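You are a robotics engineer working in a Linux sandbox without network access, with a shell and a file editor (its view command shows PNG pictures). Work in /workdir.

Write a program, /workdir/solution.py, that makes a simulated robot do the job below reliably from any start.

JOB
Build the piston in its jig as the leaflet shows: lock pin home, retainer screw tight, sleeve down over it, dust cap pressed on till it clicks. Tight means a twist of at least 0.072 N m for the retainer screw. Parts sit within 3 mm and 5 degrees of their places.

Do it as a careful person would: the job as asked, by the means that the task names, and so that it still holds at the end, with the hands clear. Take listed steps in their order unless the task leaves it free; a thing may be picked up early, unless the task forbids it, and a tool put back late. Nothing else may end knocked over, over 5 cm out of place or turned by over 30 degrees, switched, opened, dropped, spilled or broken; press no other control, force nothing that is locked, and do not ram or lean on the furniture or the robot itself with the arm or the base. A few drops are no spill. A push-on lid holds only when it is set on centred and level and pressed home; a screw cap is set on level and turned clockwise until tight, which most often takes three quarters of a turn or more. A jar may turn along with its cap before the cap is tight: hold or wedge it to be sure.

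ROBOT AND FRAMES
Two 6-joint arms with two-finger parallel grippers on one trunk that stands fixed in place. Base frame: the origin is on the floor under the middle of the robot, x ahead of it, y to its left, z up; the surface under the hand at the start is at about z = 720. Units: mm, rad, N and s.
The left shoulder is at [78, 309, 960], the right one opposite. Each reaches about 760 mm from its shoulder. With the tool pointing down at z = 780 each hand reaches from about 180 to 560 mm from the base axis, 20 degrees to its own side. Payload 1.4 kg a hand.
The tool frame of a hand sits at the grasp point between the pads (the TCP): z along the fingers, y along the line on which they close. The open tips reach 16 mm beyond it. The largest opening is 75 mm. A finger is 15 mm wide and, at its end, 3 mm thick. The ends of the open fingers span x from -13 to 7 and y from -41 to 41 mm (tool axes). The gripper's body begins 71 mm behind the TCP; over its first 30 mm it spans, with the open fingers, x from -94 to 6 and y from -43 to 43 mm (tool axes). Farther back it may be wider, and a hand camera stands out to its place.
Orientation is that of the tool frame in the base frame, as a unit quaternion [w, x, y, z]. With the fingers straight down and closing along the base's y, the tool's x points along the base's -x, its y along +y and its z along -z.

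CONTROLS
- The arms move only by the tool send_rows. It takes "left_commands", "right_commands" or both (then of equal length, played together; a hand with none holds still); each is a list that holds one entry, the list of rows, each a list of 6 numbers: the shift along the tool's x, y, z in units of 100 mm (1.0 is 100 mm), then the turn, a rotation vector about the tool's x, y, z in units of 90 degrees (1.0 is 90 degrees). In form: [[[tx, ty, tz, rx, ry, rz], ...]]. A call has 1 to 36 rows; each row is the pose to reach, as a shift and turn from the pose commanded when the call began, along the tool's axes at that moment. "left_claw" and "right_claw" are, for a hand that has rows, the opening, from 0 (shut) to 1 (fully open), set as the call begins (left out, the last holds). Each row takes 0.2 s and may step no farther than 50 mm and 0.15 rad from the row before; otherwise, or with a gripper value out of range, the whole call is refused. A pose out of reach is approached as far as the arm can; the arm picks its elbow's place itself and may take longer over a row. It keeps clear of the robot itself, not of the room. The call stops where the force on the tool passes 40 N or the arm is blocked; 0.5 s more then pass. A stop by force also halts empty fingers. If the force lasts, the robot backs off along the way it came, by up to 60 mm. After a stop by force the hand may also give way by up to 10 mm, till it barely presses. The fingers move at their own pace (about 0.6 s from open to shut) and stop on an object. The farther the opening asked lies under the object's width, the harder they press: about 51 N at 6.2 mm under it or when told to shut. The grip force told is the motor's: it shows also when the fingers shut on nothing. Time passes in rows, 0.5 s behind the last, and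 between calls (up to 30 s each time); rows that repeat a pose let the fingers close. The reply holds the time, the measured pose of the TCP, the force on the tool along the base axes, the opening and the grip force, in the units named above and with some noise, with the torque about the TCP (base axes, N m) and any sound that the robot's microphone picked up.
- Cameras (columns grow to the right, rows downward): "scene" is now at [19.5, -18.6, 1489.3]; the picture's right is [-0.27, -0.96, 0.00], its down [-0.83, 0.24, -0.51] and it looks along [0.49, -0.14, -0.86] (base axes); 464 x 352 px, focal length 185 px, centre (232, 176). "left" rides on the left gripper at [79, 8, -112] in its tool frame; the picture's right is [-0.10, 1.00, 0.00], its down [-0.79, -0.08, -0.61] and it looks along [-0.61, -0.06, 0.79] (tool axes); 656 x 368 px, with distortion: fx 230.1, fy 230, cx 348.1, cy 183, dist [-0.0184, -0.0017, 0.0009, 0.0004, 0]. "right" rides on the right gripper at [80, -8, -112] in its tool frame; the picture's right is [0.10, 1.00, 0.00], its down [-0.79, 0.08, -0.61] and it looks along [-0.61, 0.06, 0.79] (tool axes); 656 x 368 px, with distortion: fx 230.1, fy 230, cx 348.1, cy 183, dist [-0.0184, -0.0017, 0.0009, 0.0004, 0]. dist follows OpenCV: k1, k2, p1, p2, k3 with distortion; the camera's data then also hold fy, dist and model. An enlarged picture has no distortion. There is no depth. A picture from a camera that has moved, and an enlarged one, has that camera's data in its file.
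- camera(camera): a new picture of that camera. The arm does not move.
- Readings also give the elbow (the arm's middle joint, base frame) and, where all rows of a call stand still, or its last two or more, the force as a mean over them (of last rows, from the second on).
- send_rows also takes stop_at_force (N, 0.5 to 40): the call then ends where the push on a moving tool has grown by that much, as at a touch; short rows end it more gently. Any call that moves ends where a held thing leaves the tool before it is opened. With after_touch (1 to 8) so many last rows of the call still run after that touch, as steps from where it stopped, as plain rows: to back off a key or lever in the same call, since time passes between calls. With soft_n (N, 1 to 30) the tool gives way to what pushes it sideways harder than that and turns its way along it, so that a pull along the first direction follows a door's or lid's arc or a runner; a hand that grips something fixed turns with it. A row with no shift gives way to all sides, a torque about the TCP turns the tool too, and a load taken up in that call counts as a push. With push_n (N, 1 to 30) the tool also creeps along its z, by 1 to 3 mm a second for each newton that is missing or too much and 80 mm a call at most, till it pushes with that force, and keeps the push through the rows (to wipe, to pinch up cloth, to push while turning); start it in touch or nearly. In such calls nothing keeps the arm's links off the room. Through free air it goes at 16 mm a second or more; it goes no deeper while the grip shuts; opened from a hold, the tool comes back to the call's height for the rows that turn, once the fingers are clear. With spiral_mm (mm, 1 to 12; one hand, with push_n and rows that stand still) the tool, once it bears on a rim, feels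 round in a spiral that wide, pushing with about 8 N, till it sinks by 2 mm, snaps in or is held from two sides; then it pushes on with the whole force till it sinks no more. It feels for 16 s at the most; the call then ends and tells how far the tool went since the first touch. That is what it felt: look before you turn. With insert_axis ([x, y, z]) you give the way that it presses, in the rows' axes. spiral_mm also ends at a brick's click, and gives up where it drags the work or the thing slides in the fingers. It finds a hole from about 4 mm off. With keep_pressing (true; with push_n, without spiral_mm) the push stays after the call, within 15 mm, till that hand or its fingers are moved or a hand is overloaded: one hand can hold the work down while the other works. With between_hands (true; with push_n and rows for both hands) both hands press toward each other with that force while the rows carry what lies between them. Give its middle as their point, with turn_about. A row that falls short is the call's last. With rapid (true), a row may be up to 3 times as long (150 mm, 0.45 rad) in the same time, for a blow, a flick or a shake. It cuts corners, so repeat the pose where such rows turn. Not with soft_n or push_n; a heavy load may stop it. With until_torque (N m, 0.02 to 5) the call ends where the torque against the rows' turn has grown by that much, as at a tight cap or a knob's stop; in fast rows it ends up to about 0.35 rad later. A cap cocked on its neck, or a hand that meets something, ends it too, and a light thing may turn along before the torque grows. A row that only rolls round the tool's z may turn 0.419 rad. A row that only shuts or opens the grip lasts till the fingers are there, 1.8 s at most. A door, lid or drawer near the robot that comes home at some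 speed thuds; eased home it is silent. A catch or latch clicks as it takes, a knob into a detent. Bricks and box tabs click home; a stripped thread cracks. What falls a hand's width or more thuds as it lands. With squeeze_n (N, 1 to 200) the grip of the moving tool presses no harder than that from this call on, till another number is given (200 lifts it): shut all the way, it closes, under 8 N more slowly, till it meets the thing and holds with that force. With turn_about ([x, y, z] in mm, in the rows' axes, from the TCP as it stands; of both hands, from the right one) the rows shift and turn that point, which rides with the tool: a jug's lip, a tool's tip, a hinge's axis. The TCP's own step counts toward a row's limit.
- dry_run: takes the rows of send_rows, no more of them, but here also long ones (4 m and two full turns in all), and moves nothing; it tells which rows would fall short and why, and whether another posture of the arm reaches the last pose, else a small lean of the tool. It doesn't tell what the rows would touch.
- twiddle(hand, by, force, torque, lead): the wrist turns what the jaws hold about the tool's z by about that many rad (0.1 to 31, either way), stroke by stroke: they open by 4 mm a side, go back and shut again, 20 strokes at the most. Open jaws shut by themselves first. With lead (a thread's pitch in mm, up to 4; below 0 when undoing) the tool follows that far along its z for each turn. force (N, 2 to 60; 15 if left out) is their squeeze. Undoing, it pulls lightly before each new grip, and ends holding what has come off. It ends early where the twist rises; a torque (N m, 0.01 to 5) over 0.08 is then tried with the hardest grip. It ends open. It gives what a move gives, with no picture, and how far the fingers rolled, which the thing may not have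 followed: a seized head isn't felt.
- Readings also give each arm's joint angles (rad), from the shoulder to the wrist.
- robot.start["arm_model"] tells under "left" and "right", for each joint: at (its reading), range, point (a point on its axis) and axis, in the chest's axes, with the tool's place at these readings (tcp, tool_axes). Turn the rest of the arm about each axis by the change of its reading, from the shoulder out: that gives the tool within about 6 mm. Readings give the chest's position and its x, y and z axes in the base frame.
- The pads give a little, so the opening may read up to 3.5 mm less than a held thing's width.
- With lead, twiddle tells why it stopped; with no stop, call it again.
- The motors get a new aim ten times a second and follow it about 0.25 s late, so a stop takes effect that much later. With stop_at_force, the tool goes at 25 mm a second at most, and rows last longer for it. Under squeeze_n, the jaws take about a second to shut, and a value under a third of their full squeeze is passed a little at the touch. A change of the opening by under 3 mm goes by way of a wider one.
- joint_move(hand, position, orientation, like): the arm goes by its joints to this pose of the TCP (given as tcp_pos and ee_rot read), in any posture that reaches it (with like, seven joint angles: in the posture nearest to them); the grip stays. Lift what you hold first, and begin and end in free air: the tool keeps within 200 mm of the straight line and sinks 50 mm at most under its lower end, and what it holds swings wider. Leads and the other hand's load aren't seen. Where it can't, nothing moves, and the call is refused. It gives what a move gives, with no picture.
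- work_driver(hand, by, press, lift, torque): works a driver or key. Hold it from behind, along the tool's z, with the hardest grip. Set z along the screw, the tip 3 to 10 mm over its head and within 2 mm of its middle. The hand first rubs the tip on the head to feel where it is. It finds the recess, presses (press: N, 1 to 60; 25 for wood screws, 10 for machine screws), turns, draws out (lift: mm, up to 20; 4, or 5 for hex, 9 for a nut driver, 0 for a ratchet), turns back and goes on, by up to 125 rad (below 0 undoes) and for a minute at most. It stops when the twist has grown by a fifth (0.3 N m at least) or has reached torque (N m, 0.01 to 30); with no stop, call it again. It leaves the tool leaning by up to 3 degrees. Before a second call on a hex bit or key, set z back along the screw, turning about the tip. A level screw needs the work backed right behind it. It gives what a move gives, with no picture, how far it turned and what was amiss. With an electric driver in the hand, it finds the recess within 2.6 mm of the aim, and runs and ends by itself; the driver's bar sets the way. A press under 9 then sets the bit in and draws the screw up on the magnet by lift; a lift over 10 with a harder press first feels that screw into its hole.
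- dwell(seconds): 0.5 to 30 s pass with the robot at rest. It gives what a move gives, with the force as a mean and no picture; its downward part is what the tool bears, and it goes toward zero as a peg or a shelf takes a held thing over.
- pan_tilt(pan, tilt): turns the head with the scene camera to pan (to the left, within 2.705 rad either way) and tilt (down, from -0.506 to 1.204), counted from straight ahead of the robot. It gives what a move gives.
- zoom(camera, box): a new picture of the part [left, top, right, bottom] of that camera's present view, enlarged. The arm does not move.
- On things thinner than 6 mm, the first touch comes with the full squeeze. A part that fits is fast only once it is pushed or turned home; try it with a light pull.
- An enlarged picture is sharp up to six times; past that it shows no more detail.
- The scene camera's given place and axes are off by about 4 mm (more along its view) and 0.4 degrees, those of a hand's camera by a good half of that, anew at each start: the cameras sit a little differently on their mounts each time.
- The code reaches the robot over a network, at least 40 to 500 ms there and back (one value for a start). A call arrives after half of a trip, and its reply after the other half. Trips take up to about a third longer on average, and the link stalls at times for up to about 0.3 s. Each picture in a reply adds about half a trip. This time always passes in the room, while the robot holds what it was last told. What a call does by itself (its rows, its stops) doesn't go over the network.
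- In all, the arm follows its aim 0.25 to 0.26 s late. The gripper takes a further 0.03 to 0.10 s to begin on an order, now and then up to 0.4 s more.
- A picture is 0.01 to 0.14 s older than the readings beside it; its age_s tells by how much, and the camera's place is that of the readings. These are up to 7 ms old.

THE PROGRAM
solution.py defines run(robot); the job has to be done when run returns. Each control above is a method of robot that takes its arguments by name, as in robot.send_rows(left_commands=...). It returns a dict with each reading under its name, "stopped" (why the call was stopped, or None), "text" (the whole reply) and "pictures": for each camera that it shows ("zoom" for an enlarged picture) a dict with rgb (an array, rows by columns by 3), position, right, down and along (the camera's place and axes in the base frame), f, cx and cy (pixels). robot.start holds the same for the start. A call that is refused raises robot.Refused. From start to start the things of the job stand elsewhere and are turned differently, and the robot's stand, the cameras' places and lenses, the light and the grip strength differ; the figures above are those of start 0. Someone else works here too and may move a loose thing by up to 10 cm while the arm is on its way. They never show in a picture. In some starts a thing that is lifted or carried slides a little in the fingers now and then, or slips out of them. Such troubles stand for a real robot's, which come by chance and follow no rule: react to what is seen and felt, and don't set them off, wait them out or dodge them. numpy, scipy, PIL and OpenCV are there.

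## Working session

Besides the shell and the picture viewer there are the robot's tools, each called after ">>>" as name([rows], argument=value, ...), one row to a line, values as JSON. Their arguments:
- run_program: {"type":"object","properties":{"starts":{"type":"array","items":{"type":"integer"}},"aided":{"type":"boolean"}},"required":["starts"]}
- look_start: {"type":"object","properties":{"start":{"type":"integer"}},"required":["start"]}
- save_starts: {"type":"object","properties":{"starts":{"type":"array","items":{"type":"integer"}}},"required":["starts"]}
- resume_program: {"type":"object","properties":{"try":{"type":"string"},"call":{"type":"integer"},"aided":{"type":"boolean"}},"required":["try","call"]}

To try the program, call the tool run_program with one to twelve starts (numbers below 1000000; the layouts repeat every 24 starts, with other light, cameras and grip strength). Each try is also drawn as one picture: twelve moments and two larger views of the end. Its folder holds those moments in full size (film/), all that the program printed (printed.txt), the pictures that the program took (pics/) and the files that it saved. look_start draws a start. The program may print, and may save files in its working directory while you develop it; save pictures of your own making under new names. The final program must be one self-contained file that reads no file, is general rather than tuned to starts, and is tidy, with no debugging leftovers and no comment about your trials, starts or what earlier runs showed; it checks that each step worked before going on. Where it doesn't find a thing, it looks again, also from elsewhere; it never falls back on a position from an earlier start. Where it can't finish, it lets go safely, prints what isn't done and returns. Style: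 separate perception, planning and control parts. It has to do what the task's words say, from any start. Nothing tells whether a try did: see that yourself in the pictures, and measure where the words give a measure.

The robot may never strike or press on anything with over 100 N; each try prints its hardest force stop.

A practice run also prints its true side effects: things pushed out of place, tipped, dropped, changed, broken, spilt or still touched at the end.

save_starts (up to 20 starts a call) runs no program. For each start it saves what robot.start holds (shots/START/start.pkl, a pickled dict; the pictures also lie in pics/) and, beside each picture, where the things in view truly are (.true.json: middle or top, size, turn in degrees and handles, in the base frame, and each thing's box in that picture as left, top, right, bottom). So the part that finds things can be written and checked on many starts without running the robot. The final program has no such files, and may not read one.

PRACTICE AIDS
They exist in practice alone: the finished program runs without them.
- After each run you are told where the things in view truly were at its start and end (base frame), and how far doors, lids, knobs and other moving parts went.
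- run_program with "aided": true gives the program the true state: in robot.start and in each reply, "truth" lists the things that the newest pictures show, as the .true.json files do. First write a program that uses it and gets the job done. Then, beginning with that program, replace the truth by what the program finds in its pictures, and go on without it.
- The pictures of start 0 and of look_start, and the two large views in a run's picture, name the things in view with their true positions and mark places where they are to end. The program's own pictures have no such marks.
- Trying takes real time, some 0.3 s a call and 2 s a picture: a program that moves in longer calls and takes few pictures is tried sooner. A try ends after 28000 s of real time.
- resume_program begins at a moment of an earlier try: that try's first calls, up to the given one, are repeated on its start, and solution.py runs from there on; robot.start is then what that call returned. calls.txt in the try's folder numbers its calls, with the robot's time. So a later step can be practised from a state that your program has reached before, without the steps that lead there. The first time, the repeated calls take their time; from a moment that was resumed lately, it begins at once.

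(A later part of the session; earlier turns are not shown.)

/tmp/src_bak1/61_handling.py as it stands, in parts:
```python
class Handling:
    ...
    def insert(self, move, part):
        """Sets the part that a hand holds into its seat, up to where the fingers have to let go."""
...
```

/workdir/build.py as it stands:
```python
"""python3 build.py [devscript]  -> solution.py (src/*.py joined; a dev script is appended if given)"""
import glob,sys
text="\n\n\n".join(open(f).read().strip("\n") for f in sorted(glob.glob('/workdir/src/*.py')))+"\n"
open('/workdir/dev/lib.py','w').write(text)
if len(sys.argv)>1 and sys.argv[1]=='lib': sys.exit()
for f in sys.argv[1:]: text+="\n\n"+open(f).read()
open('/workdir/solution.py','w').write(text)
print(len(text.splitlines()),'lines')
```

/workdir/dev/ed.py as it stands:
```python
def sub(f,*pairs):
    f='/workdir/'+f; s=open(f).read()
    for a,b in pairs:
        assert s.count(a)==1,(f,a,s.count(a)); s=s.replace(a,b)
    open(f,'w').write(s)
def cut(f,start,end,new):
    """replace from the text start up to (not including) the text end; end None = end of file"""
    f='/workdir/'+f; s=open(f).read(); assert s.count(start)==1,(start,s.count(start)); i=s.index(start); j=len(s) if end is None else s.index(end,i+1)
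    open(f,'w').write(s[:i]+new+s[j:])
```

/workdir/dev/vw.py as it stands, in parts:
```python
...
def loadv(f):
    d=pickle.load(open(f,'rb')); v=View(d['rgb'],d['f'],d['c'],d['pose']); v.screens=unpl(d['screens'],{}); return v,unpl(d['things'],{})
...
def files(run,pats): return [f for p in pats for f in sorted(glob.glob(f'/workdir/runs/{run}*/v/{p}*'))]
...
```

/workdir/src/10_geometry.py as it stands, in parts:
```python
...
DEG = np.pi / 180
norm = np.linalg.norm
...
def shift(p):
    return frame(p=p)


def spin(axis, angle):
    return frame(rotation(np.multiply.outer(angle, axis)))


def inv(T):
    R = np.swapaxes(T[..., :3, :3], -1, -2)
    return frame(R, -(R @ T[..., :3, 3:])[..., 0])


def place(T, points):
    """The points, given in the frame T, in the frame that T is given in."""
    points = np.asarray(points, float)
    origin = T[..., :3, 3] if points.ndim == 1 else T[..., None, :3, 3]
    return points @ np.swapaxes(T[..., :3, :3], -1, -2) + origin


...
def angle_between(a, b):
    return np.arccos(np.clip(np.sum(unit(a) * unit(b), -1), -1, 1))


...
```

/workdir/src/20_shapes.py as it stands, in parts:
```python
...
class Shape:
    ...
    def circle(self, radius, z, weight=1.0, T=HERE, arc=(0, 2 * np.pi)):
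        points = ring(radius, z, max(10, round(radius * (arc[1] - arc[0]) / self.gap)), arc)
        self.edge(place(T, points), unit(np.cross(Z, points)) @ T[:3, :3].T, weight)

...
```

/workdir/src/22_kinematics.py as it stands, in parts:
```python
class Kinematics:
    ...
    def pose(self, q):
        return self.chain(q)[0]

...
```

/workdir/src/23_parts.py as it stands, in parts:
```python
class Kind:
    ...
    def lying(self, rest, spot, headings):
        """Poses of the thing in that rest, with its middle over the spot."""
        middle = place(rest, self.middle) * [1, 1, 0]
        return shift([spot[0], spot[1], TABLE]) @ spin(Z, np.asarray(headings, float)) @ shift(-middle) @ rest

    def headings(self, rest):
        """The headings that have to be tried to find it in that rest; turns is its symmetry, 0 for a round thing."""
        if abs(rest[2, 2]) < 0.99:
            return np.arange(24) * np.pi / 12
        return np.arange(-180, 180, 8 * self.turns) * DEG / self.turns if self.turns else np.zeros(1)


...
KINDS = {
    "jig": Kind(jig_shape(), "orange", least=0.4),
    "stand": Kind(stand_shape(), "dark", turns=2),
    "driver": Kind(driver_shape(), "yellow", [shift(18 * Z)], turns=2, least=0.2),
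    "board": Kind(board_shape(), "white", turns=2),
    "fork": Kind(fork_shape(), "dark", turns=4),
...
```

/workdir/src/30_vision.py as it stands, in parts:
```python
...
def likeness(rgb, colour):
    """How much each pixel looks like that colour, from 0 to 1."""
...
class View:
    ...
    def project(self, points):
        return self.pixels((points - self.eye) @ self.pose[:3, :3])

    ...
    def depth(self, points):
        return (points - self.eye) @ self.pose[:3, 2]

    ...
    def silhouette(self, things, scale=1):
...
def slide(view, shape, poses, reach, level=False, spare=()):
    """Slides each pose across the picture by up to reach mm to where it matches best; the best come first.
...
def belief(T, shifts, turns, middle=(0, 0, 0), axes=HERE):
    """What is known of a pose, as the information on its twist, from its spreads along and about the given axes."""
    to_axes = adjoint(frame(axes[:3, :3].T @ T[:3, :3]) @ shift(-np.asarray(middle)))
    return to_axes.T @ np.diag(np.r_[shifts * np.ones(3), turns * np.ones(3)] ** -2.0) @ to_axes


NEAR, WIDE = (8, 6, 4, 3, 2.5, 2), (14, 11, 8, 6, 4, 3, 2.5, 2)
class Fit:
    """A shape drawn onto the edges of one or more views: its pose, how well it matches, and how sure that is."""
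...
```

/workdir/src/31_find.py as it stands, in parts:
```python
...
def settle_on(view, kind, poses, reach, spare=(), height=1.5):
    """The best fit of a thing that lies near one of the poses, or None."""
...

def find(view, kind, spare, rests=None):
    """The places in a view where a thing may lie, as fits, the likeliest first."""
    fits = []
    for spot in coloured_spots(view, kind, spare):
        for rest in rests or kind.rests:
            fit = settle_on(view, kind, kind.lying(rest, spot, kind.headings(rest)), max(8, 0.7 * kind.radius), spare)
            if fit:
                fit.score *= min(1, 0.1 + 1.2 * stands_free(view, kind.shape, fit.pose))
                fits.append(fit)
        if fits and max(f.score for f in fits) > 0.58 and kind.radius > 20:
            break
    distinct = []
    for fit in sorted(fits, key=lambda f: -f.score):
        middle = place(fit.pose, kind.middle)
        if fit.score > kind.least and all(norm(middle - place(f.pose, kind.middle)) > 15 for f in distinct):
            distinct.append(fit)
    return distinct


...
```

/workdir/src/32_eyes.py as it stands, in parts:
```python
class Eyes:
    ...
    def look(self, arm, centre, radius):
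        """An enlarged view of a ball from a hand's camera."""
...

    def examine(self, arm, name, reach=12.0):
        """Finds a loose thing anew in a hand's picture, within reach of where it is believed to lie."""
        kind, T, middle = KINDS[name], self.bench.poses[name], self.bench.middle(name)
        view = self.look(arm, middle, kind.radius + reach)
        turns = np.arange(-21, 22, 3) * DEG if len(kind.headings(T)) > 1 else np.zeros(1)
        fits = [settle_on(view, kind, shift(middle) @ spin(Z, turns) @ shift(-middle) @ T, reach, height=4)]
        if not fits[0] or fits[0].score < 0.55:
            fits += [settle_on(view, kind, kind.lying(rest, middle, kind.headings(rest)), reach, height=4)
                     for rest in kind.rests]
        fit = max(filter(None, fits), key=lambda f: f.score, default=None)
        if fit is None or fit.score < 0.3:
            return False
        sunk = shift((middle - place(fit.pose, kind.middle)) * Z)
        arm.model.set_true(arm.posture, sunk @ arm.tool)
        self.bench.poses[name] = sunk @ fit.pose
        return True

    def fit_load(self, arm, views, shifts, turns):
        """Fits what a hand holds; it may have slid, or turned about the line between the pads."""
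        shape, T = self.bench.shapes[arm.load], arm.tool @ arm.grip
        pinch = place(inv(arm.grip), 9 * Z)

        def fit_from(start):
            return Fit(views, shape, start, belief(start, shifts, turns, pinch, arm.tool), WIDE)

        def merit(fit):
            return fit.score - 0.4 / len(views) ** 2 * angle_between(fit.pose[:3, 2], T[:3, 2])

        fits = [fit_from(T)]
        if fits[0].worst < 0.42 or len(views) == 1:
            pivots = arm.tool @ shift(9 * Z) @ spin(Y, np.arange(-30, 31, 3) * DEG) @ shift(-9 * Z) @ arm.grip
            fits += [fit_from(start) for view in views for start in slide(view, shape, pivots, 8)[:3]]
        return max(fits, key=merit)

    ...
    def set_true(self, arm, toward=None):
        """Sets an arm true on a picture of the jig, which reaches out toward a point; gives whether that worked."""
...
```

```bash
cd /workdir; awk '/checkpoint sleeve/{f=1} f' runs/026_start0/printed.txt | grep -v -E "  reg |  load |  seated|mean force|joints allow a turn about the tool's z of:|stops so far:" | sed -E "s/ \[['\"].*$//" | cut -c1-150 | sed -n 12,60p; echo; awk '/checkpoint rod/{f=1} /checkpoint pin/{f=0} f' runs/026_start0/printed.txt | grep -v -E "  reg |  load |  seated|mean force|joints allow a turn about the tool's z of:|stops so far:" | sed -E "s/ \[['\"].*$//" | cut -c1-150 | tail -52
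```

```text
[2471 5316s] line l off [ 0.47 -0.77  0.96] rot [-0.12 -0.    0.01]
[2472 5318s] advance (-0.3,) off [-0.28 -0.05  0.07] rot [-0.09  0.21  0.05]
[2473 5320s] jaws l 0 -> 20.1
[2474 5323s] line l off [ 1.86 -1.31  1.61] rot [-0.02 -0.54 -0.03]
[2481 5345s] measure cap tip [ 3.66  3.97 26.31] axis [-0.71 -0.34] spin -19.8
[2482 5352s] line l off [-1.29 -1.43  3.08] rot [ 0.01  0.09 -0.12]
[2483 5355s] line_up True lead 1 miss [-0.02 -0.58 -0.88 -0.21  0.11  0.02]
[2487 5355s] measure cap tip [ 0.13 -0.14 12.07] axis [0.21 0.68] spin -20.1
[2497 5387s] line_up True lead 1 miss [ 0.13 -1.5   0.15 -0.07 -1.05 -0.31]
[2501 5387s] measure cap tip [-0.4  -0.45  8.33] axis [0.85 0.93] spin -19.8
[2502 5392s] line_up True lead 1 miss [-0.49  0.62 -0.46  0.14 -0.64  0.11]
[2506 5392s] measure cap tip [ 1.24 -0.5  10.82] axis [0.39 0.65] spin -20.2
[2506 5392s] line_up False lead 1 miss [ 0.07  0.1  -0.37  0.03 -0.68  0.11]
[2507 5396s] advance (1.0,) off [ 0.35 -0.16 -0.49] rot [ 0.04  1.13 -0.14]
[2507 5396s] feed True left -0.5
[2512 5398s] measure cap tip [ 1.47 -0.65  4.62] axis [ 0.68 -0.97] spin -20.1
[2514 5406s] line l off [ 0.54 -1.39 -3.89] rot [-0.06  0.38 -0.  ]
[2518 5406s] measure cap tip [ 0.35 -1.14 10.91] axis [0.18 0.5 ] spin -20.1
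[2521 5416s] line_up True lead 1 miss [ 0.55  0.24  0.27 -0.38 -0.25 -0.14]
[2525 5416s] measure cap tip [0.43 1.55 7.86] axis [ 0.32 -0.51] spin -19.6
[2531 5436s] line_up True lead 1 miss [ 1.01 -0.8  -0.11 -0.49 -0.36  0.25]
[2535 5436s] measure cap tip [-0.66  0.15  8.61] axis [ 0.62 -0.39] spin -20.4
[2536 5443s] line_up True lead 1 miss [-0.85  0.06  0.02 -0.49 -0.25  0.24]
[2540 5443s] measure cap tip [ 1.15 -0.21 10.31] axis [ 0.34 -0.32] spin -20.4
[2540 5443s] line_up False lead 1 miss [-0.09 -0.27 -0.23 -0.52 -0.34  0.26]
[2541 5450s] advance (1.0,) off [ 1.01 -0.53 -0.29] rot [ 0.79  0.5  -0.34]
[2541 5450s] feed True left -0.3
[2546 5451s] measure cap tip [ 2.45 -0.5   6.62] axis [ 0.41 -0.23] spin -20.4
[2548 5459s] line l off [ 0.79 -0.73 -2.66] rot [ 0.21  0.28 -0.19]
[2552 5459s] measure cap tip [ 0.22 -0.16 11.93] axis [ 0.43 -0.17] spin -20.2
[2556 5472s] line_up True lead 1 miss [-0.68  0.17 -0.26 -0.31 -0.6  -0.11]
[2560 5472s] measure cap tip [ 0.83 -0.79 10.65] axis [ 0.78 -0.1 ] spin -20.0
[2560 5472s] line_up False lead 1 miss [ 0.82  0.23 -0.39 -0.54 -0.67 -0.03]
[2561 5478s] advance (1.0,) off [ 0.05 -0.91  1.41] rot [0.79 0.93 0.08]
[2562 5480s] advance (3.0,) off [ 0.6  -2.   -0.85] rot [0.79 0.93 0.05]
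[2562 5480s] feed True left -0.8
[2567 5482s] measure cap tip [ 1.28 -0.98  2.53] axis [1.05 0.09] spin -19.9
[2569 5489s] jaws l 31.8 -> 32.2
[2570 5493s] line l off [ 1.47 -1.59  1.85] rot [-0.37 -0.4   0.02]
[2574 5493s] inspect cap score 0.40 edges 0.46 worst 0.40 col 0.82 [  0.48  -0.04   0.88   0.11   0.44 -19.87] misfit [0.88 0.49 0.45]
[2574 5493s] push right cost 1.8 z [ 0.33  0.07 -0.94] y [-0.2   0.98  0.01] lever [0.34]
[2576 5505s] jaws r 0 -> 0.7
[2580 5517s] line_up True lead 1 miss [ 0.87  0.3   0.04  0.27 -0.28 -0.37]
[2581 5519s]   lean F 0.0 off [4.92 3.13 5.85] rot [ 0.78 -1.16 -0.16] read [0.7 0.  1.6]
[2582 5521s]   lean F 1.2 off [ 1.67  0.52 -0.64] rot [-0.04 -0.36  0.32] read [0.1 0.7 2. ]
[2583 5523s]   lean F 1.2 off [1.48 1.75 3.9 ] rot [ 0.32 -0.25  0.02] read [-1.2 -1.5  3. ]
[2584 5527s]   lean F 2.1 off [1.27 0.8  3.78] rot [-0.25 -0.3   0.73] read [-1.2 -0.1  4.8]
[2585 5530s]   lean F 2.3 off [0.69 0.37 3.45] rot [ 0.04 -0.15 -1.42] read [2.1 1.4 6.7]
[2586 5534s]   lean F 3.3 off [-0.72 -1.09  3.31] rot [-0.5   0.08  0.63] read [2.2 2.7 8.2]

[165 411s] line l off [-2.18  2.68 -2.52] rot [ 0.69  0.21 -0.23]
[167 416s] line_up True lead 0 miss [ 0.44 -0.6  -0.49 -0.22  0.25  0.11]
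[171 416s] measure pin tip [ -0.16  -4.83 -62.43] axis [-0.09 -0.92] spin 0.4
[171 416s] line_up False lead 0 miss [ 0.79 -0.73 -0.43 -0.3   0.07  0.16]
[172 421s] advance (1.0,) off [-2.76  1.01  0.3 ] rot [ 0.41 -0.14 -0.13]
[173 423s] advance (3.0,) off [-2.57  1.06  0.12] rot [ 0.36 -0.08 -0.12]
[175 426s] line l off [-0.86  2.77 -9.74] rot [0.81 0.29 0.01]
[179 426s] measure pin tip [ 12.42   7.29 -68.23] axis [0.75 2.15] spin 1.1
[180 432s] line l off [ -3.26   5.27 -12.59] rot [1.21 0.94 0.07]
[181 433s] line l off [ 3.09 -6.79  1.85] rot [-1.02 -0.53 -0.29]
[182 435s] line l off [-1.09  0.54  0.55] rot [-0.07  0.25  0.09]
[184 438s] line l off [ 0.17  3.2  -1.19] rot [0.26 0.16 0.21]
[188 448s] line l off [ 1.69 -3.22  3.69] rot [-0.51 -0.29 -0.13]
[189 449s] line l off [ 0.76 -3.82  4.32] rot [-0.46 -0.26 -0.23]
[189 449s] line_up True lead 0 miss [-3.35  4.61 -7.23  0.33  0.19  0.17]
[193 449s] measure pin tip [ -3.97  -6.61 -59.91] axis [-0.55 -0.02] spin -0.2
[197 463s] line_up True lead 0 miss [-0.11  0.38  0.02  0.01 -0.55 -0.15]
[201 463s] measure pin tip [  0.47  -7.32 -63.59] axis [ 1.59 -0.71] spin -0.1
[201 463s] line_up False lead 0 miss [ 0.22  1.02  0.55  0.1  -1.13  0.01]
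[202 467s] advance (1.0,) off [-0.58  2.2  -0.26] rot [-0.14  1.57  0.58]
[203 469s]   lean F 0.0 off [-1.87  1.87  0.94] rot [0.66 0.38 0.02] read [-1.8  2.4 -0.4]
[204 471s]   lean F 0.0 off [0.22 1.92 1.23] rot [ 0.35 -0.2   0.09] read [-2.5  4.7  0. ]
[205 473s]   lean F 0.0 off [-1.    2.3   0.85] rot [0.45 0.21 0.11] read [-2.6  3.3 -0.1]
[206 475s]   lean F 0.0 off [-5.39  2.25  0.22] rot [ 1.13  0.49 -0.35] read [-5.5  4.5  0.9]
[207 477s]   lean F 0.0 off [-0.66  2.17  0.31] rot [ 0.4   0.35 -0.01] read [-4.7  5.2  1. ]
[207 477s] feed True left -0.4
[212 478s] measure pin tip [  3.2    0.31 -23.01] axis [ 3.48 -0.55] spin 0.7
[214 486s] jaws l 32.5 -> 32.1
[215 489s] line l off [ 0.77 -1.38  3.9 ] rot [-0.37 -0.27  0.04]
[219 489s] inspect pin score 0.38 edges 0.46 worst 0.38 col 0.90 [  1.58   1.14 -22.9    1.26   0.68   0.62] misfit [22.9   1.95  1.43]
[219 489s] push left cost 4.4 z [ 0.93 -0.23 -0.28] y [0.31 0.12 0.94] lever [0.63]
[221 498s] jaws l 0 -> 0.0
[224 509s] line l off [-0.37 -1.52 -0.43] rot [ 0.1  -0.29 -0.3 ]
[224 509s] line_up True lead 0 miss [-0.22  0.94  0.28 -0.05  0.14  0.16]
[225 511s]   lean F 0.0 off [ 0.23 -1.16  5.68] rot [-0.73 -0.11  0.04] read [ 0.6 -3.4 -3.3]
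[226 513s]   lean F 0.0 off [-1.12 -0.2   2.47] rot [ 0.2  -0.13 -0.1 ] read [-1.6  2.4  2.7]
[227 515s]   lean F 0.0 off [-2.38 -2.61  3.57] rot [ 0.    0.02 -0.37] read [-1.4  2.3  3.6]
[228 517s]   lean F 0.0 off [-1.58 -3.06  3.24] rot [-0.23 -0.23 -0.11] read [-1.5  3.1  1.7]
[229 518s]   lean F 0.0 off [-1.01 -1.4   2.38] rot [-0.09 -0.06 -0.33] read [-2.   2.9  3.1]
[230 520s]   lean F 0.0 off [-0.85 -0.42  0.71] rot [-0.2   0.12 -0.34] read [-2.1  3.7  2. ]
[231 522s]   lean F 0.0 off [-4.3  -1.    1.57] rot [ 0.15  0.01 -0.33] read [-4.1  2.9  2.6]
[232 524s]   lean F 0.0 off [-4.25 -1.37  1.15] rot [ 0.42  0.01 -0.01] read [-5.1  3.3  3.7]
[233 526s]   lean F 1.2 off [-3.24 -1.35  1.4 ] rot [ 0.32 -0.05 -0.05] read [-6.6  1.9  2.7]
[234 530s]   lean F 2.1 off [-3.1   0.13  1.75] rot [ 0.39 -0.49  0.51] read [-5.5  1.2  2.6]
[235 534s]   lean F 2.2 off [-3.27  1.22 -6.34] rot [ 1.22  1.01 -0.25] read [-4.2  0.1  2.6]
[236 537s]   lean F 3.2 off [-2.11  1.22  2.65] rot [ 1.03 -0.77  0.41] read [-5.9 -0.5 -3.6]
[237 541s]   lean F 3.0 off [-2.51 -0.35  2.31] rot [-0.86 -0.44  0.59] read [-5.5 -0.6 -3.9]
[238 544s]   lean F 4.5 off [-2.45  0.44  0.91] rot [ 0.94 -0.48  0.1 ] read [-9.1  3.9  0.7]
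[239 548s]   lean F 6.7 off [-1.65  0.77  1.89] rot [-0.27 -0.46  0.6 ] read [-8.5  0.  -2.4]
[239 548s] feed True left 0.7
[241 552s] line l off [ 1.36 -0.9   4.57] rot [-0.66 -0.45  0.44]
[246 558s] inspect pin score 0.41 edges 0.51 worst 0.50 col 0.90 [0.29 0.29 0.04 0.17 1.16 0.63] misfit [-0.04  0.41  1.17]
```

```bash
cd /workdir; for s in 0 9 3 6; do echo start $s; grep -E "heard|snap|click|thud|crack" runs/026_start$s/printed.txt | grep -v "joints allow" | sed -E "s/ \[['\"].*$//" | cut -c1-160 | head -12; done; awk '/checkpoint sleeve/{f=1} f' runs/026_start0/printed.txt | grep -v -E "  reg |  load |  seated|mean force|joints allow a turn about the tool's z of:|stops so far:" | sed -E "s/ \[['\"].*$//" | cut -c1-150 | sed -n 60,82p
```

```text
start 0
start 9
start 3
start 6
[2586 5534s]   lean F 3.3 off [-0.72 -1.09  3.31] rot [-0.5   0.08  0.63] read [2.2 2.7 8.2]
[2587 5537s]   lean F 4.3 off [-0.78 -0.55  3.34] rot [-0.23  0.15 -1.28] read [1.4 1.  7.6]
[2588 5541s]   lean F 5.8 off [-1.31  0.66  3.29] rot [0.03 0.31 0.91] read [-1.  -0.1  8.3]
[2589 5544s]   lean F 8.1 off [-0.54 -0.99  3.04] rot [-0.12  0.21 -1.42] read [-1.8  0.2 10. ]
   [reply 2590] heard: snap
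[2590 5548s]   lean F 11.2 off [-1.32  0.31  1.61] rot [-0.13  0.28  0.81] read [ 1.6  0.5 15.5]
[2591 5552s]   lean F 11.2 off [-0.99  0.24  4.02] rot [ 0.03  0.34 -1.27] read [-1.4 -0.2 14.5]
[2592 5555s]   lean F 15.5 off [-1.07 -0.64  3.9 ] rot [-0.28  0.18  0.5 ] read [-1.3  0.3 19.6]
[2593 5559s]   lean F 21.6 off [-3.77 -0.68  1.32] rot [-0.21  0.85 -1.14] read [-1.   0.1 25.4]
[2594 5562s]   lean F 21.6 off [-4.44  1.29  4.15] rot [-0.11  0.97  1.11] read [-2.  -0.7 25.4]
   [reply 2595] stopped in row 7 (right hand): the arm was blocked (hand on something outside); the commanded pose is now the measured one
cap: the right arm was stopped: stopped in row 7 (right hand): the arm was blocked (hand on something outside); the commanded pose is now the measured
[2598 5568s] jaws r 0.7 -> 0.7
[2599 5572s] line r off [ -1.5   -0.48 -13.47] rot [-0.42  1.34 -0.06]
[2605 5588s] inspect cap score 0.38 edges 0.44 worst 0.37 col 0.81 [ -0.16  -0.06   0.23   0.1    0.45 -19.88] misfit [0.23 0.18 0.46]
[2605 5588s] push right cost 1.9 z [ 0.33  0.07 -0.94] y [-0.2   0.98  0.01] lever [0.34]
[2607 5601s] jaws r 0 -> 0.7
[2610 5610s] line_up True lead 1 miss [-0.02  0.32 -0.32  0.15 -0.44 -0.11]
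[2611 5612s]   lean F 0.0 off [ 1.11  0.43 -1.34] rot [ 0.31 -0.04 -0.66] read [ 3.7  0.3 -0.1]
[2612 5614s]   lean F 0.0 off [1.55 0.48 3.94] rot [ 0.31 -0.2  -0.46] read [0.6 1.8 4.5]
[2613 5615s]   lean F 0.0 off [1.73 0.06 5.7 ] rot [ 0.26 -0.32 -0.1 ] read [2.  1.2 7.2]
[2614 5617s]   lean F 1.2 off [1.65 0.42 4.94] rot [ 0.22 -0.37 -0.08] read [-0.1 -0.9  7.2]
[2615 5621s]   lean F 2.1 off [1.1  0.09 4.87] rot [ 0.12 -0.27 -0.25] read [-0.2 -0.3  7. ]
```

```bash
cd /workdir; for s in 0 9 3 6; do echo start $s; grep -E "\] heard" runs/026_start$s/printed.txt | cut -c1-60 | head -12; done; cd dev; cat vw.py z.py; ls ../runs/026_start9/v | grep cap | tail -20;  ls ../runs/026_start0/v | grep done_cap
```

```text
start 0
   [reply 2590] heard: snap ["right joints allow a turn abou
start 9
   [reply 2348] heard: snap ["right joints allow a turn abou
start 3
start 6
"""python3 vw.py rundir pattern... [-c cols] [-s scale] [-n no overlay]  -> /tmp/a.png"""
from dv import *
import sys,lib
def unpl(p,memo):
    k=p[0]
    if k=='shape': return KINDS[p[1]].shape
    if k=='dict': return {a:unpl(b,memo) for a,b in p[1].items()}
    if k in('list','tuple'): return (list if k=='list' else tuple)(unpl(v,memo) for v in p[1])
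    if k=='ref': return memo[p[1]]
    if k=='proxy': return None
    if k=='obj':
        o=memo[p[2]]=object.__new__(getattr(lib,p[1])); vars(o).update(unpl(p[3],memo)); return o
    return p[1]
def loadv(f):
    d=pickle.load(open(f,'rb')); v=View(d['rgb'],d['f'],d['c'],d['pose']); v.screens=unpl(d['screens'],{}); return v,unpl(d['things'],{})
def loadck(f): return unpl(pickle.load(open(f,'rb'))[1],{})
def files(run,pats): return [f for p in pats for f in sorted(glob.glob(f'/workdir/runs/{run}*/v/{p}*'))]
if __name__=='__main__':
    a=sys.argv[1:]; o={'-c':2,'-s':1.}
    for k in o:
        if k in a: i=a.index(k); o[k]=type(o[k])(a[i+1]); del a[i:i+2]
    no='-n' in a; crop='-k' in a; a=[x for x in a if x not in('-n','-k')]; ims=[]
    for f in files(a[0],a[1:]):
        v,th=loadv(f); print(f.split('/')[-1],end=' ')
        if crop:
            ims.append(draw(v,th,o['-s'],True) if not no else draw(v,th,o['-s'],True))
        else: ims.append(draw(v,[] if no else th,o['-s'],False))
    if crop: sheet(ims,cols=o['-c'],size=1300//o['-c'])
    else: mont(ims,'/tmp/a.png',o['-c'])
"""python3 z.py run pat x y z radius [scale] [-n]: crop around a point of the jig frame"""
from vw import *
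a=sys.argv[1:]; no='-n' in a; a=[x for x in a if x!='-n']; ims=[]
P=np.array(list(map(float,a[2:5]))); R=float(a[5]); cols=int(a[6]) if len(a)>6 else 2
for f in files(a[0],a[1].split(',')):
    v,th=loadv(f); jig=[T for s,T in v.screens if s is KINDS['jig'].shape][0]; p=place(jig,P); w=v.around(p,R)
    if w is None: continue
    s=1300/cols/max(w.size); im=draw(w,[] if no else th,s,False)
    up=w.project(p+Z)-w.project(p); ims.append(im.rotate(np.degrees(np.arctan2(up[0],-up[1])),Image.BICUBIC)); print(f.split('/')[-1],end=' ')
mont(ims,'/tmp/a.png',cols)
390_c2371_done_cap_l.pkl
391_c2371_done_cap_l.pkl
392_c2371_done_cap_r.pkl
393_c2371_done_cap_r.pkl
394_c2403_done_cap_l.pkl
395_c2403_done_cap_l.pkl
396_c2403_done_cap_r.pkl
397_c2403_done_cap_r.pkl
398_c2434_done_cap_l.pkl
399_c2434_done_cap_l.pkl
400_c2434_done_cap_r.pkl
401_c2434_done_cap_r.pkl
402_c2467_done_cap_l.pkl
403_c2467_done_cap_l.pkl
404_c2467_done_cap_r.pkl
405_c2467_done_cap_r.pkl
406_c2498_done_cap_l.pkl
407_c2498_done_cap_l.pkl
408_c2498_done_cap_r.pkl
409_c2498_done_cap_r.pkl
486_c2574_done_cap_l.pkl
487_c2574_done_cap_l.pkl
488_c2574_done_cap_r.pkl
489_c2574_done_cap_r.pkl
490_c2605_done_cap_l.pkl
491_c2605_done_cap_l.pkl
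492_c2605_done_cap_r.pkl
493_c2605_done_cap_r.pkl
494_c2637_done_cap_l.pkl
495_c2637_done_cap_l.pkl
496_c2637_done_cap_r.pkl
497_c2637_done_cap_r.pkl
498_c2668_done_cap_l.pkl
499_c2668_done_cap_l.pkl
500_c2668_done_cap_r.pkl
501_c2668_done_cap_r.pkl
502_c2699_done_cap_l.pkl
503_c2699_done_cap_l.pkl
504_c2699_done_cap_r.pkl
505_c2699_done_cap_r.pkl
506_c2729_done_cap_l.pkl
507_c2729_done_cap_l.pkl
508_c2729_done_cap_r.pkl
509_c2729_done_cap_r.pkl
```

```bash
cd /workdir; W=190 dev/p.sh 026_start6 0 150 | grep -v -E "reply|line |lean|advance" | head -70; ls runs/026_start6/v | grep ex_rod | head -30
```

```text
[12 5s] pick_out {'jig': [472.0, -104.0, 760.0], 'stand': [557.0, -354.0, 754.0], 'driver': [554.0, -354.0, 842.0], 'board': [303.0, -267.0, 726.0], 'fork': [539.0, 96.0, 757.0], 'rest': [42
== checkpoint woken call 48 t 158 cpu 35
[48 158s] choose rod right hold 0 LAY cost 6.8 spare 17 tilt 50 slope 2 | tilt 51 slope 9
[50 166s] examine rod right True moved [-0.25  1.6   0.  ] turn [ 4.36 -0.51 -2.32] dz -0.5 scores [0.47 0.33 0.26 0.31 0.24]
[53 173s] examine rod right True moved [ 1.56 -1.06  0.  ] turn [4.55 0.97 4.1 ] dz -0.8 scores [0.48 0.48 0.29 0.31 0.29]
[56 183s] jaws r 0 -> 45.9
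[64 208s] jaws r 65.1 -> 65.0
[65 211s] choose rod left hold 0 seat cost 3.9 spare 17 tilt -37 slope 0 | tilt 48 slope 0
[69 225s] examine rod left True moved [1.93 0.57 0.  ] turn [ -1.52   1.51 178.75] dz -4.8 scores [0.35 0.36 0.19 0.2  0.25]
[69 225s] choose rod right hold 0 seat cost 4.9 spare 17 tilt 45 slope 1 | tilt -40 slope 0
[71 234s] jaws r 75.0 -> 74.6
[74 243s] examine rod right True moved [-0.11  1.57  0.  ] turn [   1.83   -1.05 -178.66] dz 0.4 scores [0.25 0.54 0.21 0.29 0.26]
[74 243s] choose rod left hold 0 seat cost 3.9 spare 17 tilt -37 slope 0 | tilt 48 slope 0
[78 258s] examine rod left True moved [ 0.17 -1.53  0.  ] turn [ -0.37   2.87 179.25] dz -2.4 scores [0.36 0.36 0.19 0.26 0.24]
[78 258s] choose rod right hold 0 seat cost 4.9 spare 17 tilt 43 slope 1 | tilt -40 slope 0
[82 275s] examine rod right True moved [0.41 2.14 0.  ] turn [  -0.64   -4.63 -179.14] dz -0.4 scores [0.24 0.53 0.21 0.28 0.24]
[82 275s] choose rod left hold 0 seat cost 4.0 spare 17 tilt -38 slope 0 | tilt 48 slope 0
[86 291s] examine rod left True moved [-0.47 -2.14  0.  ] turn [  0.08   3.68 179.21] dz -1.9 scores [0.36 0.36 0.2  0.24 0.24]
rod: the rod is not to be found
[86 291s] choose rod right hold 0 seat cost 4.9 spare 17 tilt 44 slope 1 | tilt -40 slope 0
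[90 308s] examine rod right True moved [0.13 1.62 0.  ] turn [   0.95   -1.94 -179.29] dz 0.9 scores [0.23 0.53 0.2  0.32 0.26]
[90 308s] choose rod left hold 0 seat cost 4.0 spare 17 tilt -37 slope 0 | tilt 48 slope 0
[94 324s] examine rod left True moved [ 0.19 -0.26  0.  ] turn [-1.2  -1.07 -0.59] dz 6.2 scores [0.35 0.35 0.19 0.24 0.22]
[97 331s] examine rod left True moved [-0.72 -0.67  0.  ] turn [ 0.03 -0.33  0.26] dz 1.8 scores [0.42 0.41 0.19 0.29 0.25]
[100 339s] jaws l 0 -> 46.2
[109 371s] measure rod tip [-4.23  2.69 74.46] axis [ 1.24 -0.2 ] spin 0.7
[115 388s] line_up True lead 1 miss [ 0.47  0.97  0.15 -0.35  0.08  0.19]
[119 388s] measure rod tip [ 0.51 -1.32 70.46] axis [-0.67 -0.02] spin -0.5
[119 388s] line_up False lead 1 miss [ 0.79  0.44  0.04 -0.39  0.23  0.53]
[141 451s] feed False left 1.3
[146 452s] measure rod tip [0.67 1.28 8.16] axis [-0.46 -0.93] spin -0.4
002_c50_ex_rod_r.pkl
003_c53_ex_rod_r.pkl
006_c69_ex_rod_l.pkl
007_c74_ex_rod_r.pkl
008_c78_ex_rod_l.pkl
009_c82_ex_rod_r.pkl
010_c86_ex_rod_l.pkl
011_c90_ex_rod_r.pkl
012_c94_ex_rod_l.pkl
013_c97_ex_rod_l.pkl
```

```bash
cd /workdir/dev; python3 ../build.py lib; python3 vw.py 026_start6 002_ 003_ 006_ 007_ 012_ 013_ -c 2 -s 1
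```

```text
002_c50_ex_rod_r.pkl 003_c53_ex_rod_r.pkl 006_c69_ex_rod_l.pkl 007_c74_ex_rod_r.pkl 012_c94_ex_rod_l.pkl 013_c97_ex_rod_l.pkl 
```

View /tmp/a.png

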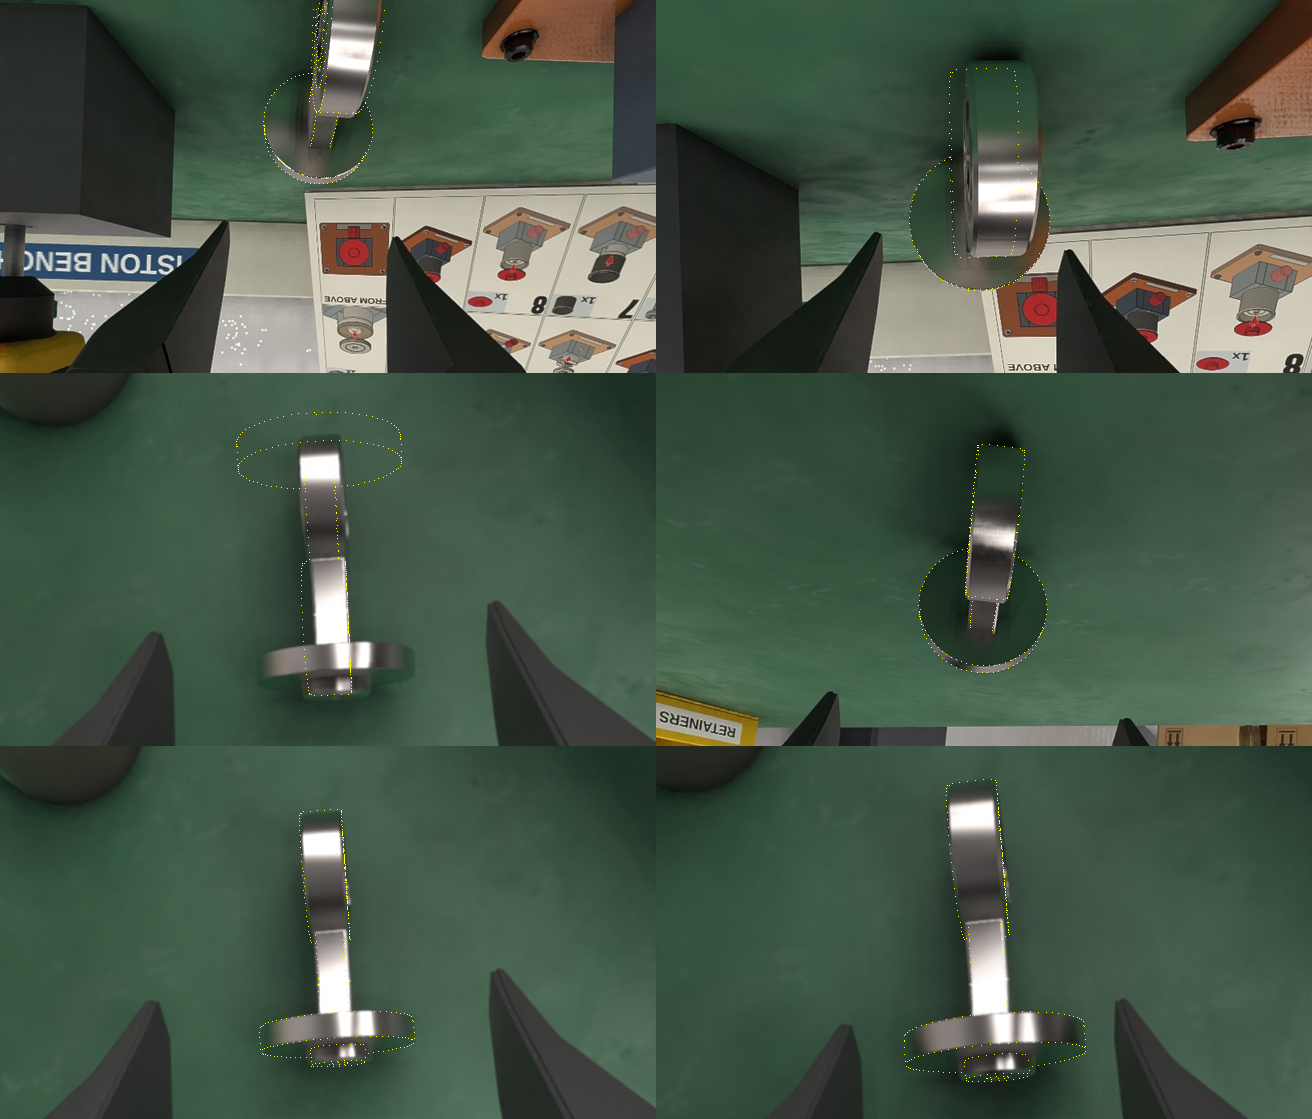

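```bash
cd /workdir/dev; cat ed.py ../build.py; cat > /tmp/e1.py <<'EOF'
import sys; sys.path.insert(0,'/workdir/dev')
from ed import *
sub('10_geometry.py',('''def inv(T):''','''def swung(T, point, angle):
    """The pose turned about the upright through a point."""
    return shift(point) @ spin(Z, angle) @ shift(-point) @ T


def inv(T):'''))
sub('31_find.py',('''def find(view, kind, spare, rests=None):''','''def accounts_for(view, kind, T, middle):
    """Of all that is neither mat nor a known thing around a place in the picture, the share that a thing there covers."""
    near = np.zeros(view.rgb.shape[:2], np.uint8)
    cv2.circle(near, view.project(middle).round().astype(int), int(1.2 * kind.radius * view.focal / view.depth(middle)), 1, -1)
    others = view.silhouette([thing for thing in view.screens if thing[0] is not kind.shape])
    strange = (likeness(view.rgb, "mat") < 0.1) & (near > cv2.dilate(others, np.ones((9, 9))))
    return cv2.dilate(view.silhouette([(kind.shape, T)]), np.ones((5, 5)))[strange].sum() / (strange.sum() + 50)


def find(view, kind, spare):'''),('for rest in rests or kind.rests:','for rest in kind.rests:'))
cut('32_eyes.py','    def examine(','    def fit_load(','''    def examine(self, arm, name, reach=12.0):
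        """Finds a loose thing anew in a hand's picture, within reach of where it is believed to lie."""
        kind, T, middle = KINDS[name], self.bench.poses[name], self.bench.middle(name)
        view = self.look(arm, middle, kind.radius + reach)
        turns = np.arange(-21, 22, 3) * DEG if len(kind.headings(T)) > 1 else np.zeros(1)
        fits = [settle_on(view, kind, swung(T, middle, turns), reach, height=4)]
        if not fits[0] or fits[0].score < 0.55:
            others = [kind.lying(rest, middle, kind.headings(rest)) for rest in kind.rests] + [swung(T, middle, turns + np.pi)]
            fits += [settle_on(view, kind, poses, reach, height=4) for poses in others]
        fit = max((f for f in fits if f and f.score > 0.28), default=None,
                  key=lambda f: f.score + 0.3 * accounts_for(view, kind, f.pose, middle) + 0.04 * (f is fits[0]))
        if fit:
            self.take_in(arm, name, fit.pose)
        return bool(fit)

    def refine(self, arm, name):
        """A last look at a loose thing from close by; it counts only if it nearly bears out what is believed."""
        kind, T, middle = KINDS[name], self.bench.poses[name], self.bench.middle(name)
        view = self.look(arm, middle, kind.radius + 5)
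        prior = belief(T, 1.5, 0.015, kind.middle)
        fit = max((Fit([view], kind.shape, start, prior, WIDE) for start in [T, *slide(view, kind.shape, T[None], 4, True)]),
                  key=lambda f: f.score)
        if fit.score > 0.28 and fit.seen > 0.4 and norm(place(fit.pose, kind.middle) - middle) < 5:
            self.take_in(arm, name, fit.pose)
        return fit

    def take_in(self, arm, name, T):
        """Notes where a hand has seen a thing. Its height is known, so an error in that is the arm's."""
        sunk = shift((self.bench.middle(name) - place(T, KINDS[name].middle)) * Z)
        arm.model.set_true(arm.posture, sunk @ arm.tool)
        self.bench.poses[name] = sunk @ T

''')
EOF
python3 /tmp/e1.py; python3 ../build.py lib
cat > t21.py <<'EOF'
from vw import *
import types
for run in ('026_start6','026_start9','026_start3','026_start0'):
  for f in files(run,['*ex_rod*','*ex_pin*']):
    v,th=loadv(f); name=f.split('_')[-2]; kind=KINDS[name]
    if not th: continue
    T=th[0][1]; middle=place(T,kind.middle); turns=np.arange(-21,22,3)*DEG; t0=time.time()
    fits=[settle_on(v,kind,P,12,height=4) for P in [swung(T,middle,turns),swung(T,middle,turns+np.pi)]+[kind.lying(r,middle,kind.headings(r)) for r in kind.rests]]
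    print(run,f.split('/')[-1],' | '.join('%.2f %.2f %3d'%(x.score,accounts_for(v,kind,x.pose,middle),angle_between(x.pose[:3,2],T[:3,2])/DEG) if x else '-' for x in fits),'%.1fs'%(time.time()-t0))
EOF
python3 t21.py
```

```text
def sub(f,*pairs):
    f='/workdir/'+f; s=open(f).read()
    for a,b in pairs:
        assert s.count(a)==1,(f,a,s.count(a)); s=s.replace(a,b)
    open(f,'w').write(s)
def cut(f,start,end,new):
    """replace from the text start up to (not including) the text end; end None = end of file"""
    f='/workdir/'+f; s=open(f).read(); assert s.count(start)==1,(start,s.count(start)); i=s.index(start); j=len(s) if end is None else s.index(end,i+1)
    open(f,'w').write(s[:i]+new+s[j:])
"""python3 build.py [devscript]  -> solution.py (src/*.py joined; a dev script is appended if given)"""
import glob,sys
text="\n\n\n".join(open(f).read().strip("\n") for f in sorted(glob.glob('/workdir/src/*.py')))+"\n"
open('/workdir/dev/lib.py','w').write(text)
if len(sys.argv)>1 and sys.argv[1]=='lib': sys.exit()
for f in sys.argv[1:]: text+="\n\n"+open(f).read()
open('/workdir/solution.py','w').write(text)
print(len(text.splitlines()),'lines')Traceback (most recent call last):
  File "/tmp/e1.py", line 3, in <module>
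    sub('10_geometry.py',('''def inv(T):''','''def swung(T, point, angle):
    ~~~^^^^^^^^^^^^^^^^^^^^^^^^^^^^^^^^^^^^^^^^^^^^^^^^^^^^^^^^^^^^^^^^^^^
        """The pose turned about the upright through a point."""
        ^^^^^^^^^^^^^^^^^^^^^^^^^^^^^^^^^^^^^^^^^^^^^^^^^^^^^^^^
    ...<2 lines>...
    
    
    def inv(T):'''))
    ^^^^^^^^^^^^^^^^
  File "/workdir/dev/ed.py", line 2, in sub
    f='/workdir/'+f; s=open(f).read()
                       ~~~~^^^
FileNotFoundError: [Errno 2] No such file or directory: '/workdir/10_geometry.py'
Traceback (most recent call last):
  File "/workdir/dev/t21.py", line 8, in <module>
    fits=[settle_on(v,kind,P,12,height=4) for P in [swung(T,middle,turns),swung(T,middle,turns+np.pi)]+[kind.lying(r,middle,kind.headings(r)) for r in kind.rests]]
                                                    ^^^^^
NameError: name 'swung' is not defined
```

```bash
cd /workdir/dev; sed -i "s|f='/workdir/'+f;|f='/workdir/'+('src/' if f[0].isdigit() else '')+f;|" ed.py; python3 /tmp/e1.py && python3 ../build.py lib && python3 t21.py
```

```text
026_start6 002_c50_ex_rod_r.pkl 0.50 0.99   1 | 0.24 0.82 164 | 0.49 0.93   2 | 0.24 0.99  13 | 0.33 1.00   5 | 0.23 0.96  10 2.7s
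026_start6 003_c53_ex_rod_r.pkl 0.52 0.51   3 | 0.30 0.49 158 | 0.42 0.46   1 | 0.28 0.31 145 | 0.26 0.07   5 | 0.31 0.50  11 3.3s
026_start6 006_c69_ex_rod_l.pkl 0.37 0.77   0 | 0.35 0.98 170 | 0.37 0.77   0 | 0.19 0.64  18 | 0.24 0.99 169 | 0.23 1.00 169 3.3s
026_start6 007_c74_ex_rod_r.pkl 0.55 0.99   1 | 0.24 0.80 169 | 0.54 0.99   0 | 0.21 0.99   8 | 0.31 0.99   2 | 0.27 0.99   4 2.8s
026_start6 008_c78_ex_rod_l.pkl 0.34 0.77   1 | 0.36 0.98 169 | 0.36 0.77   0 | 0.18 1.00 158 | 0.25 0.99 168 | 0.25 1.00 168 2.7s
026_start6 009_c82_ex_rod_r.pkl 0.54 0.99   0 | 0.23 0.84 173 | 0.54 0.99   1 | 0.21 0.99   9 | 0.27 0.99   5 | 0.28 0.99   4 3.0s
026_start6 010_c86_ex_rod_l.pkl 0.36 0.76   0 | 0.35 0.98 170 | 0.36 0.76   0 | 0.19 1.00 159 | 0.20 0.97 165 | 0.23 1.00 169 2.5s
026_start6 011_c90_ex_rod_r.pkl 0.53 0.99   0 | 0.23 0.84 172 | 0.53 0.99   0 | 0.22 0.99   7 | 0.32 0.99   3 | 0.27 0.99   4 2.1s
026_start6 012_c94_ex_rod_l.pkl 0.38 0.98   0 | 0.37 0.77 172 | 0.37 0.98   0 | 0.19 0.97  17 | 0.25 0.99   1 | 0.24 0.99   2 2.6s
026_start6 013_c97_ex_rod_l.pkl 0.41 0.99   0 | 0.27 0.75 170 | 0.41 0.99   0 | 0.21 0.95   5 | 0.26 0.99   1 | 0.24 0.99   2 2.6s
026_start6 051_c221_ex_pin_r.pkl 0.44 0.99   0 | 0.23 0.57 167 | 0.32 0.92   6 0.8s
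026_start6 052_c224_ex_pin_r.pkl 0.57 0.98   3 | 0.18 0.44 160 | 0.35 0.90   5 0.8s
026_start9 002_c49_ex_rod_r.pkl 0.39 0.98   0 | 0.20 0.34 169 | 0.33 0.98   2 | 0.17 0.95  11 | 0.19 0.92   7 | 0.20 0.93   5 2.1s
026_start9 003_c52_ex_rod_r.pkl 0.48 0.99   0 | 0.29 0.59 171 | 0.37 0.93   5 | 0.19 0.47  79 | 0.23 0.86   7 | 0.19 0.97   6 2.0s
026_start9 006_c69_ex_rod_r.pkl 0.37 0.99   2 | 0.21 0.72 174 | 0.38 0.98   1 | 0.23 0.88  18 | 0.30 0.93   3 | 0.28 0.97   3 2.3s
026_start9 007_c72_ex_rod_r.pkl 0.42 1.00   0 | 0.18 0.73 160 | 0.37 1.00   0 | 0.24 0.87  10 | 0.29 0.89   4 | 0.31 0.94   6 2.7s
026_start9 010_c85_ex_rod_r.pkl 0.40 0.96   0 | 0.29 0.75 166 | 0.40 0.96   0 | 0.20 0.96 159 | 0.26 0.99   2 | 0.27 0.98   1 2.1s
026_start9 011_c88_ex_rod_r.pkl 0.43 0.96   0 | 0.35 0.69 169 | 0.43 0.96   0 | 0.21 0.97  10 | 0.27 0.98   2 | 0.20 0.80  13 2.2s
026_start9 029_c145_ex_pin_r.pkl 0.45 0.95   0 | 0.22 0.51 169 | 0.40 0.96   7 0.6s
026_start3 002_c49_ex_rod_l.pkl 0.48 0.91   0 | 0.16 0.26 150 | 0.41 0.91   4 | 0.49 0.91   0 | 0.41 0.91   4 | 0.46 0.91   3 2.8s
026_start3 003_c51_ex_rod_l.pkl 0.46 0.96   0 | 0.25 0.55 156 | 0.32 0.84   0 | 0.30 0.91   8 | 0.32 0.85   0 | 0.45 0.96   0 2.7s
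026_start3 004_c53_ex_rod_l.pkl 0.48 0.96   0 | 0.17 0.87 151 | 0.39 0.96   0 | 0.42 0.96   3 | 0.43 0.96  11 | 0.47 0.96   0 2.9s
026_start3 005_c55_ex_rod_l.pkl 0.48 0.95   0 | 0.17 0.91 158 | 0.39 0.95   2 | 0.42 0.95   2 | 0.41 0.95   1 | 0.49 0.94   0 4.1s
026_start3 006_c58_ex_rod_l.pkl 0.60 0.93   0 | 0.21 0.89 165 | 0.56 0.93   3 | 0.58 0.93   1 | 0.59 0.93   1 | 0.60 0.93   0 3.5s
026_start3 034_c217_ex_pin_l.pkl 0.47 0.99   1 | 0.22 0.54 169 | 0.37 0.98   3 0.8s
026_start3 035_c220_ex_pin_l.pkl 0.46 0.97   0 | 0.19 0.42 173 | 0.33 0.96   3 0.8s
026_start0 002_c49_ex_rod_r.pkl 0.49 0.97   0 | 0.24 0.75 169 | 0.49 0.97   0 | 0.23 0.91  14 | 0.33 0.99   0 | 0.29 0.97   3 2.4s
026_start0 003_c52_ex_rod_r.pkl 0.51 0.98   0 | 0.36 0.35 171 | 0.43 0.94   3 | 0.24 0.89   9 | 0.28 0.95   2 | 0.32 0.96   1 2.4s
026_start0 025_c116_ex_pin_l.pkl 0.52 0.95   2 | 0.17 0.52 151 | 0.37 0.92   8 0.8s
026_start0 026_c119_ex_pin_l.pkl 0.47 0.83   0 | 0.20 0.54 150 | 0.45 0.80   5 0.9s
026_start0 029_c139_ex_pin_l.pkl 0.56 0.89   1 | 0.20 0.14 155 | 0.56 0.89   1 1.1s
026_start0 030_c142_ex_pin_l.pkl 0.47 0.70   0 | 0.26 0.18 169 | 0.38 0.67   5 1.3s
```

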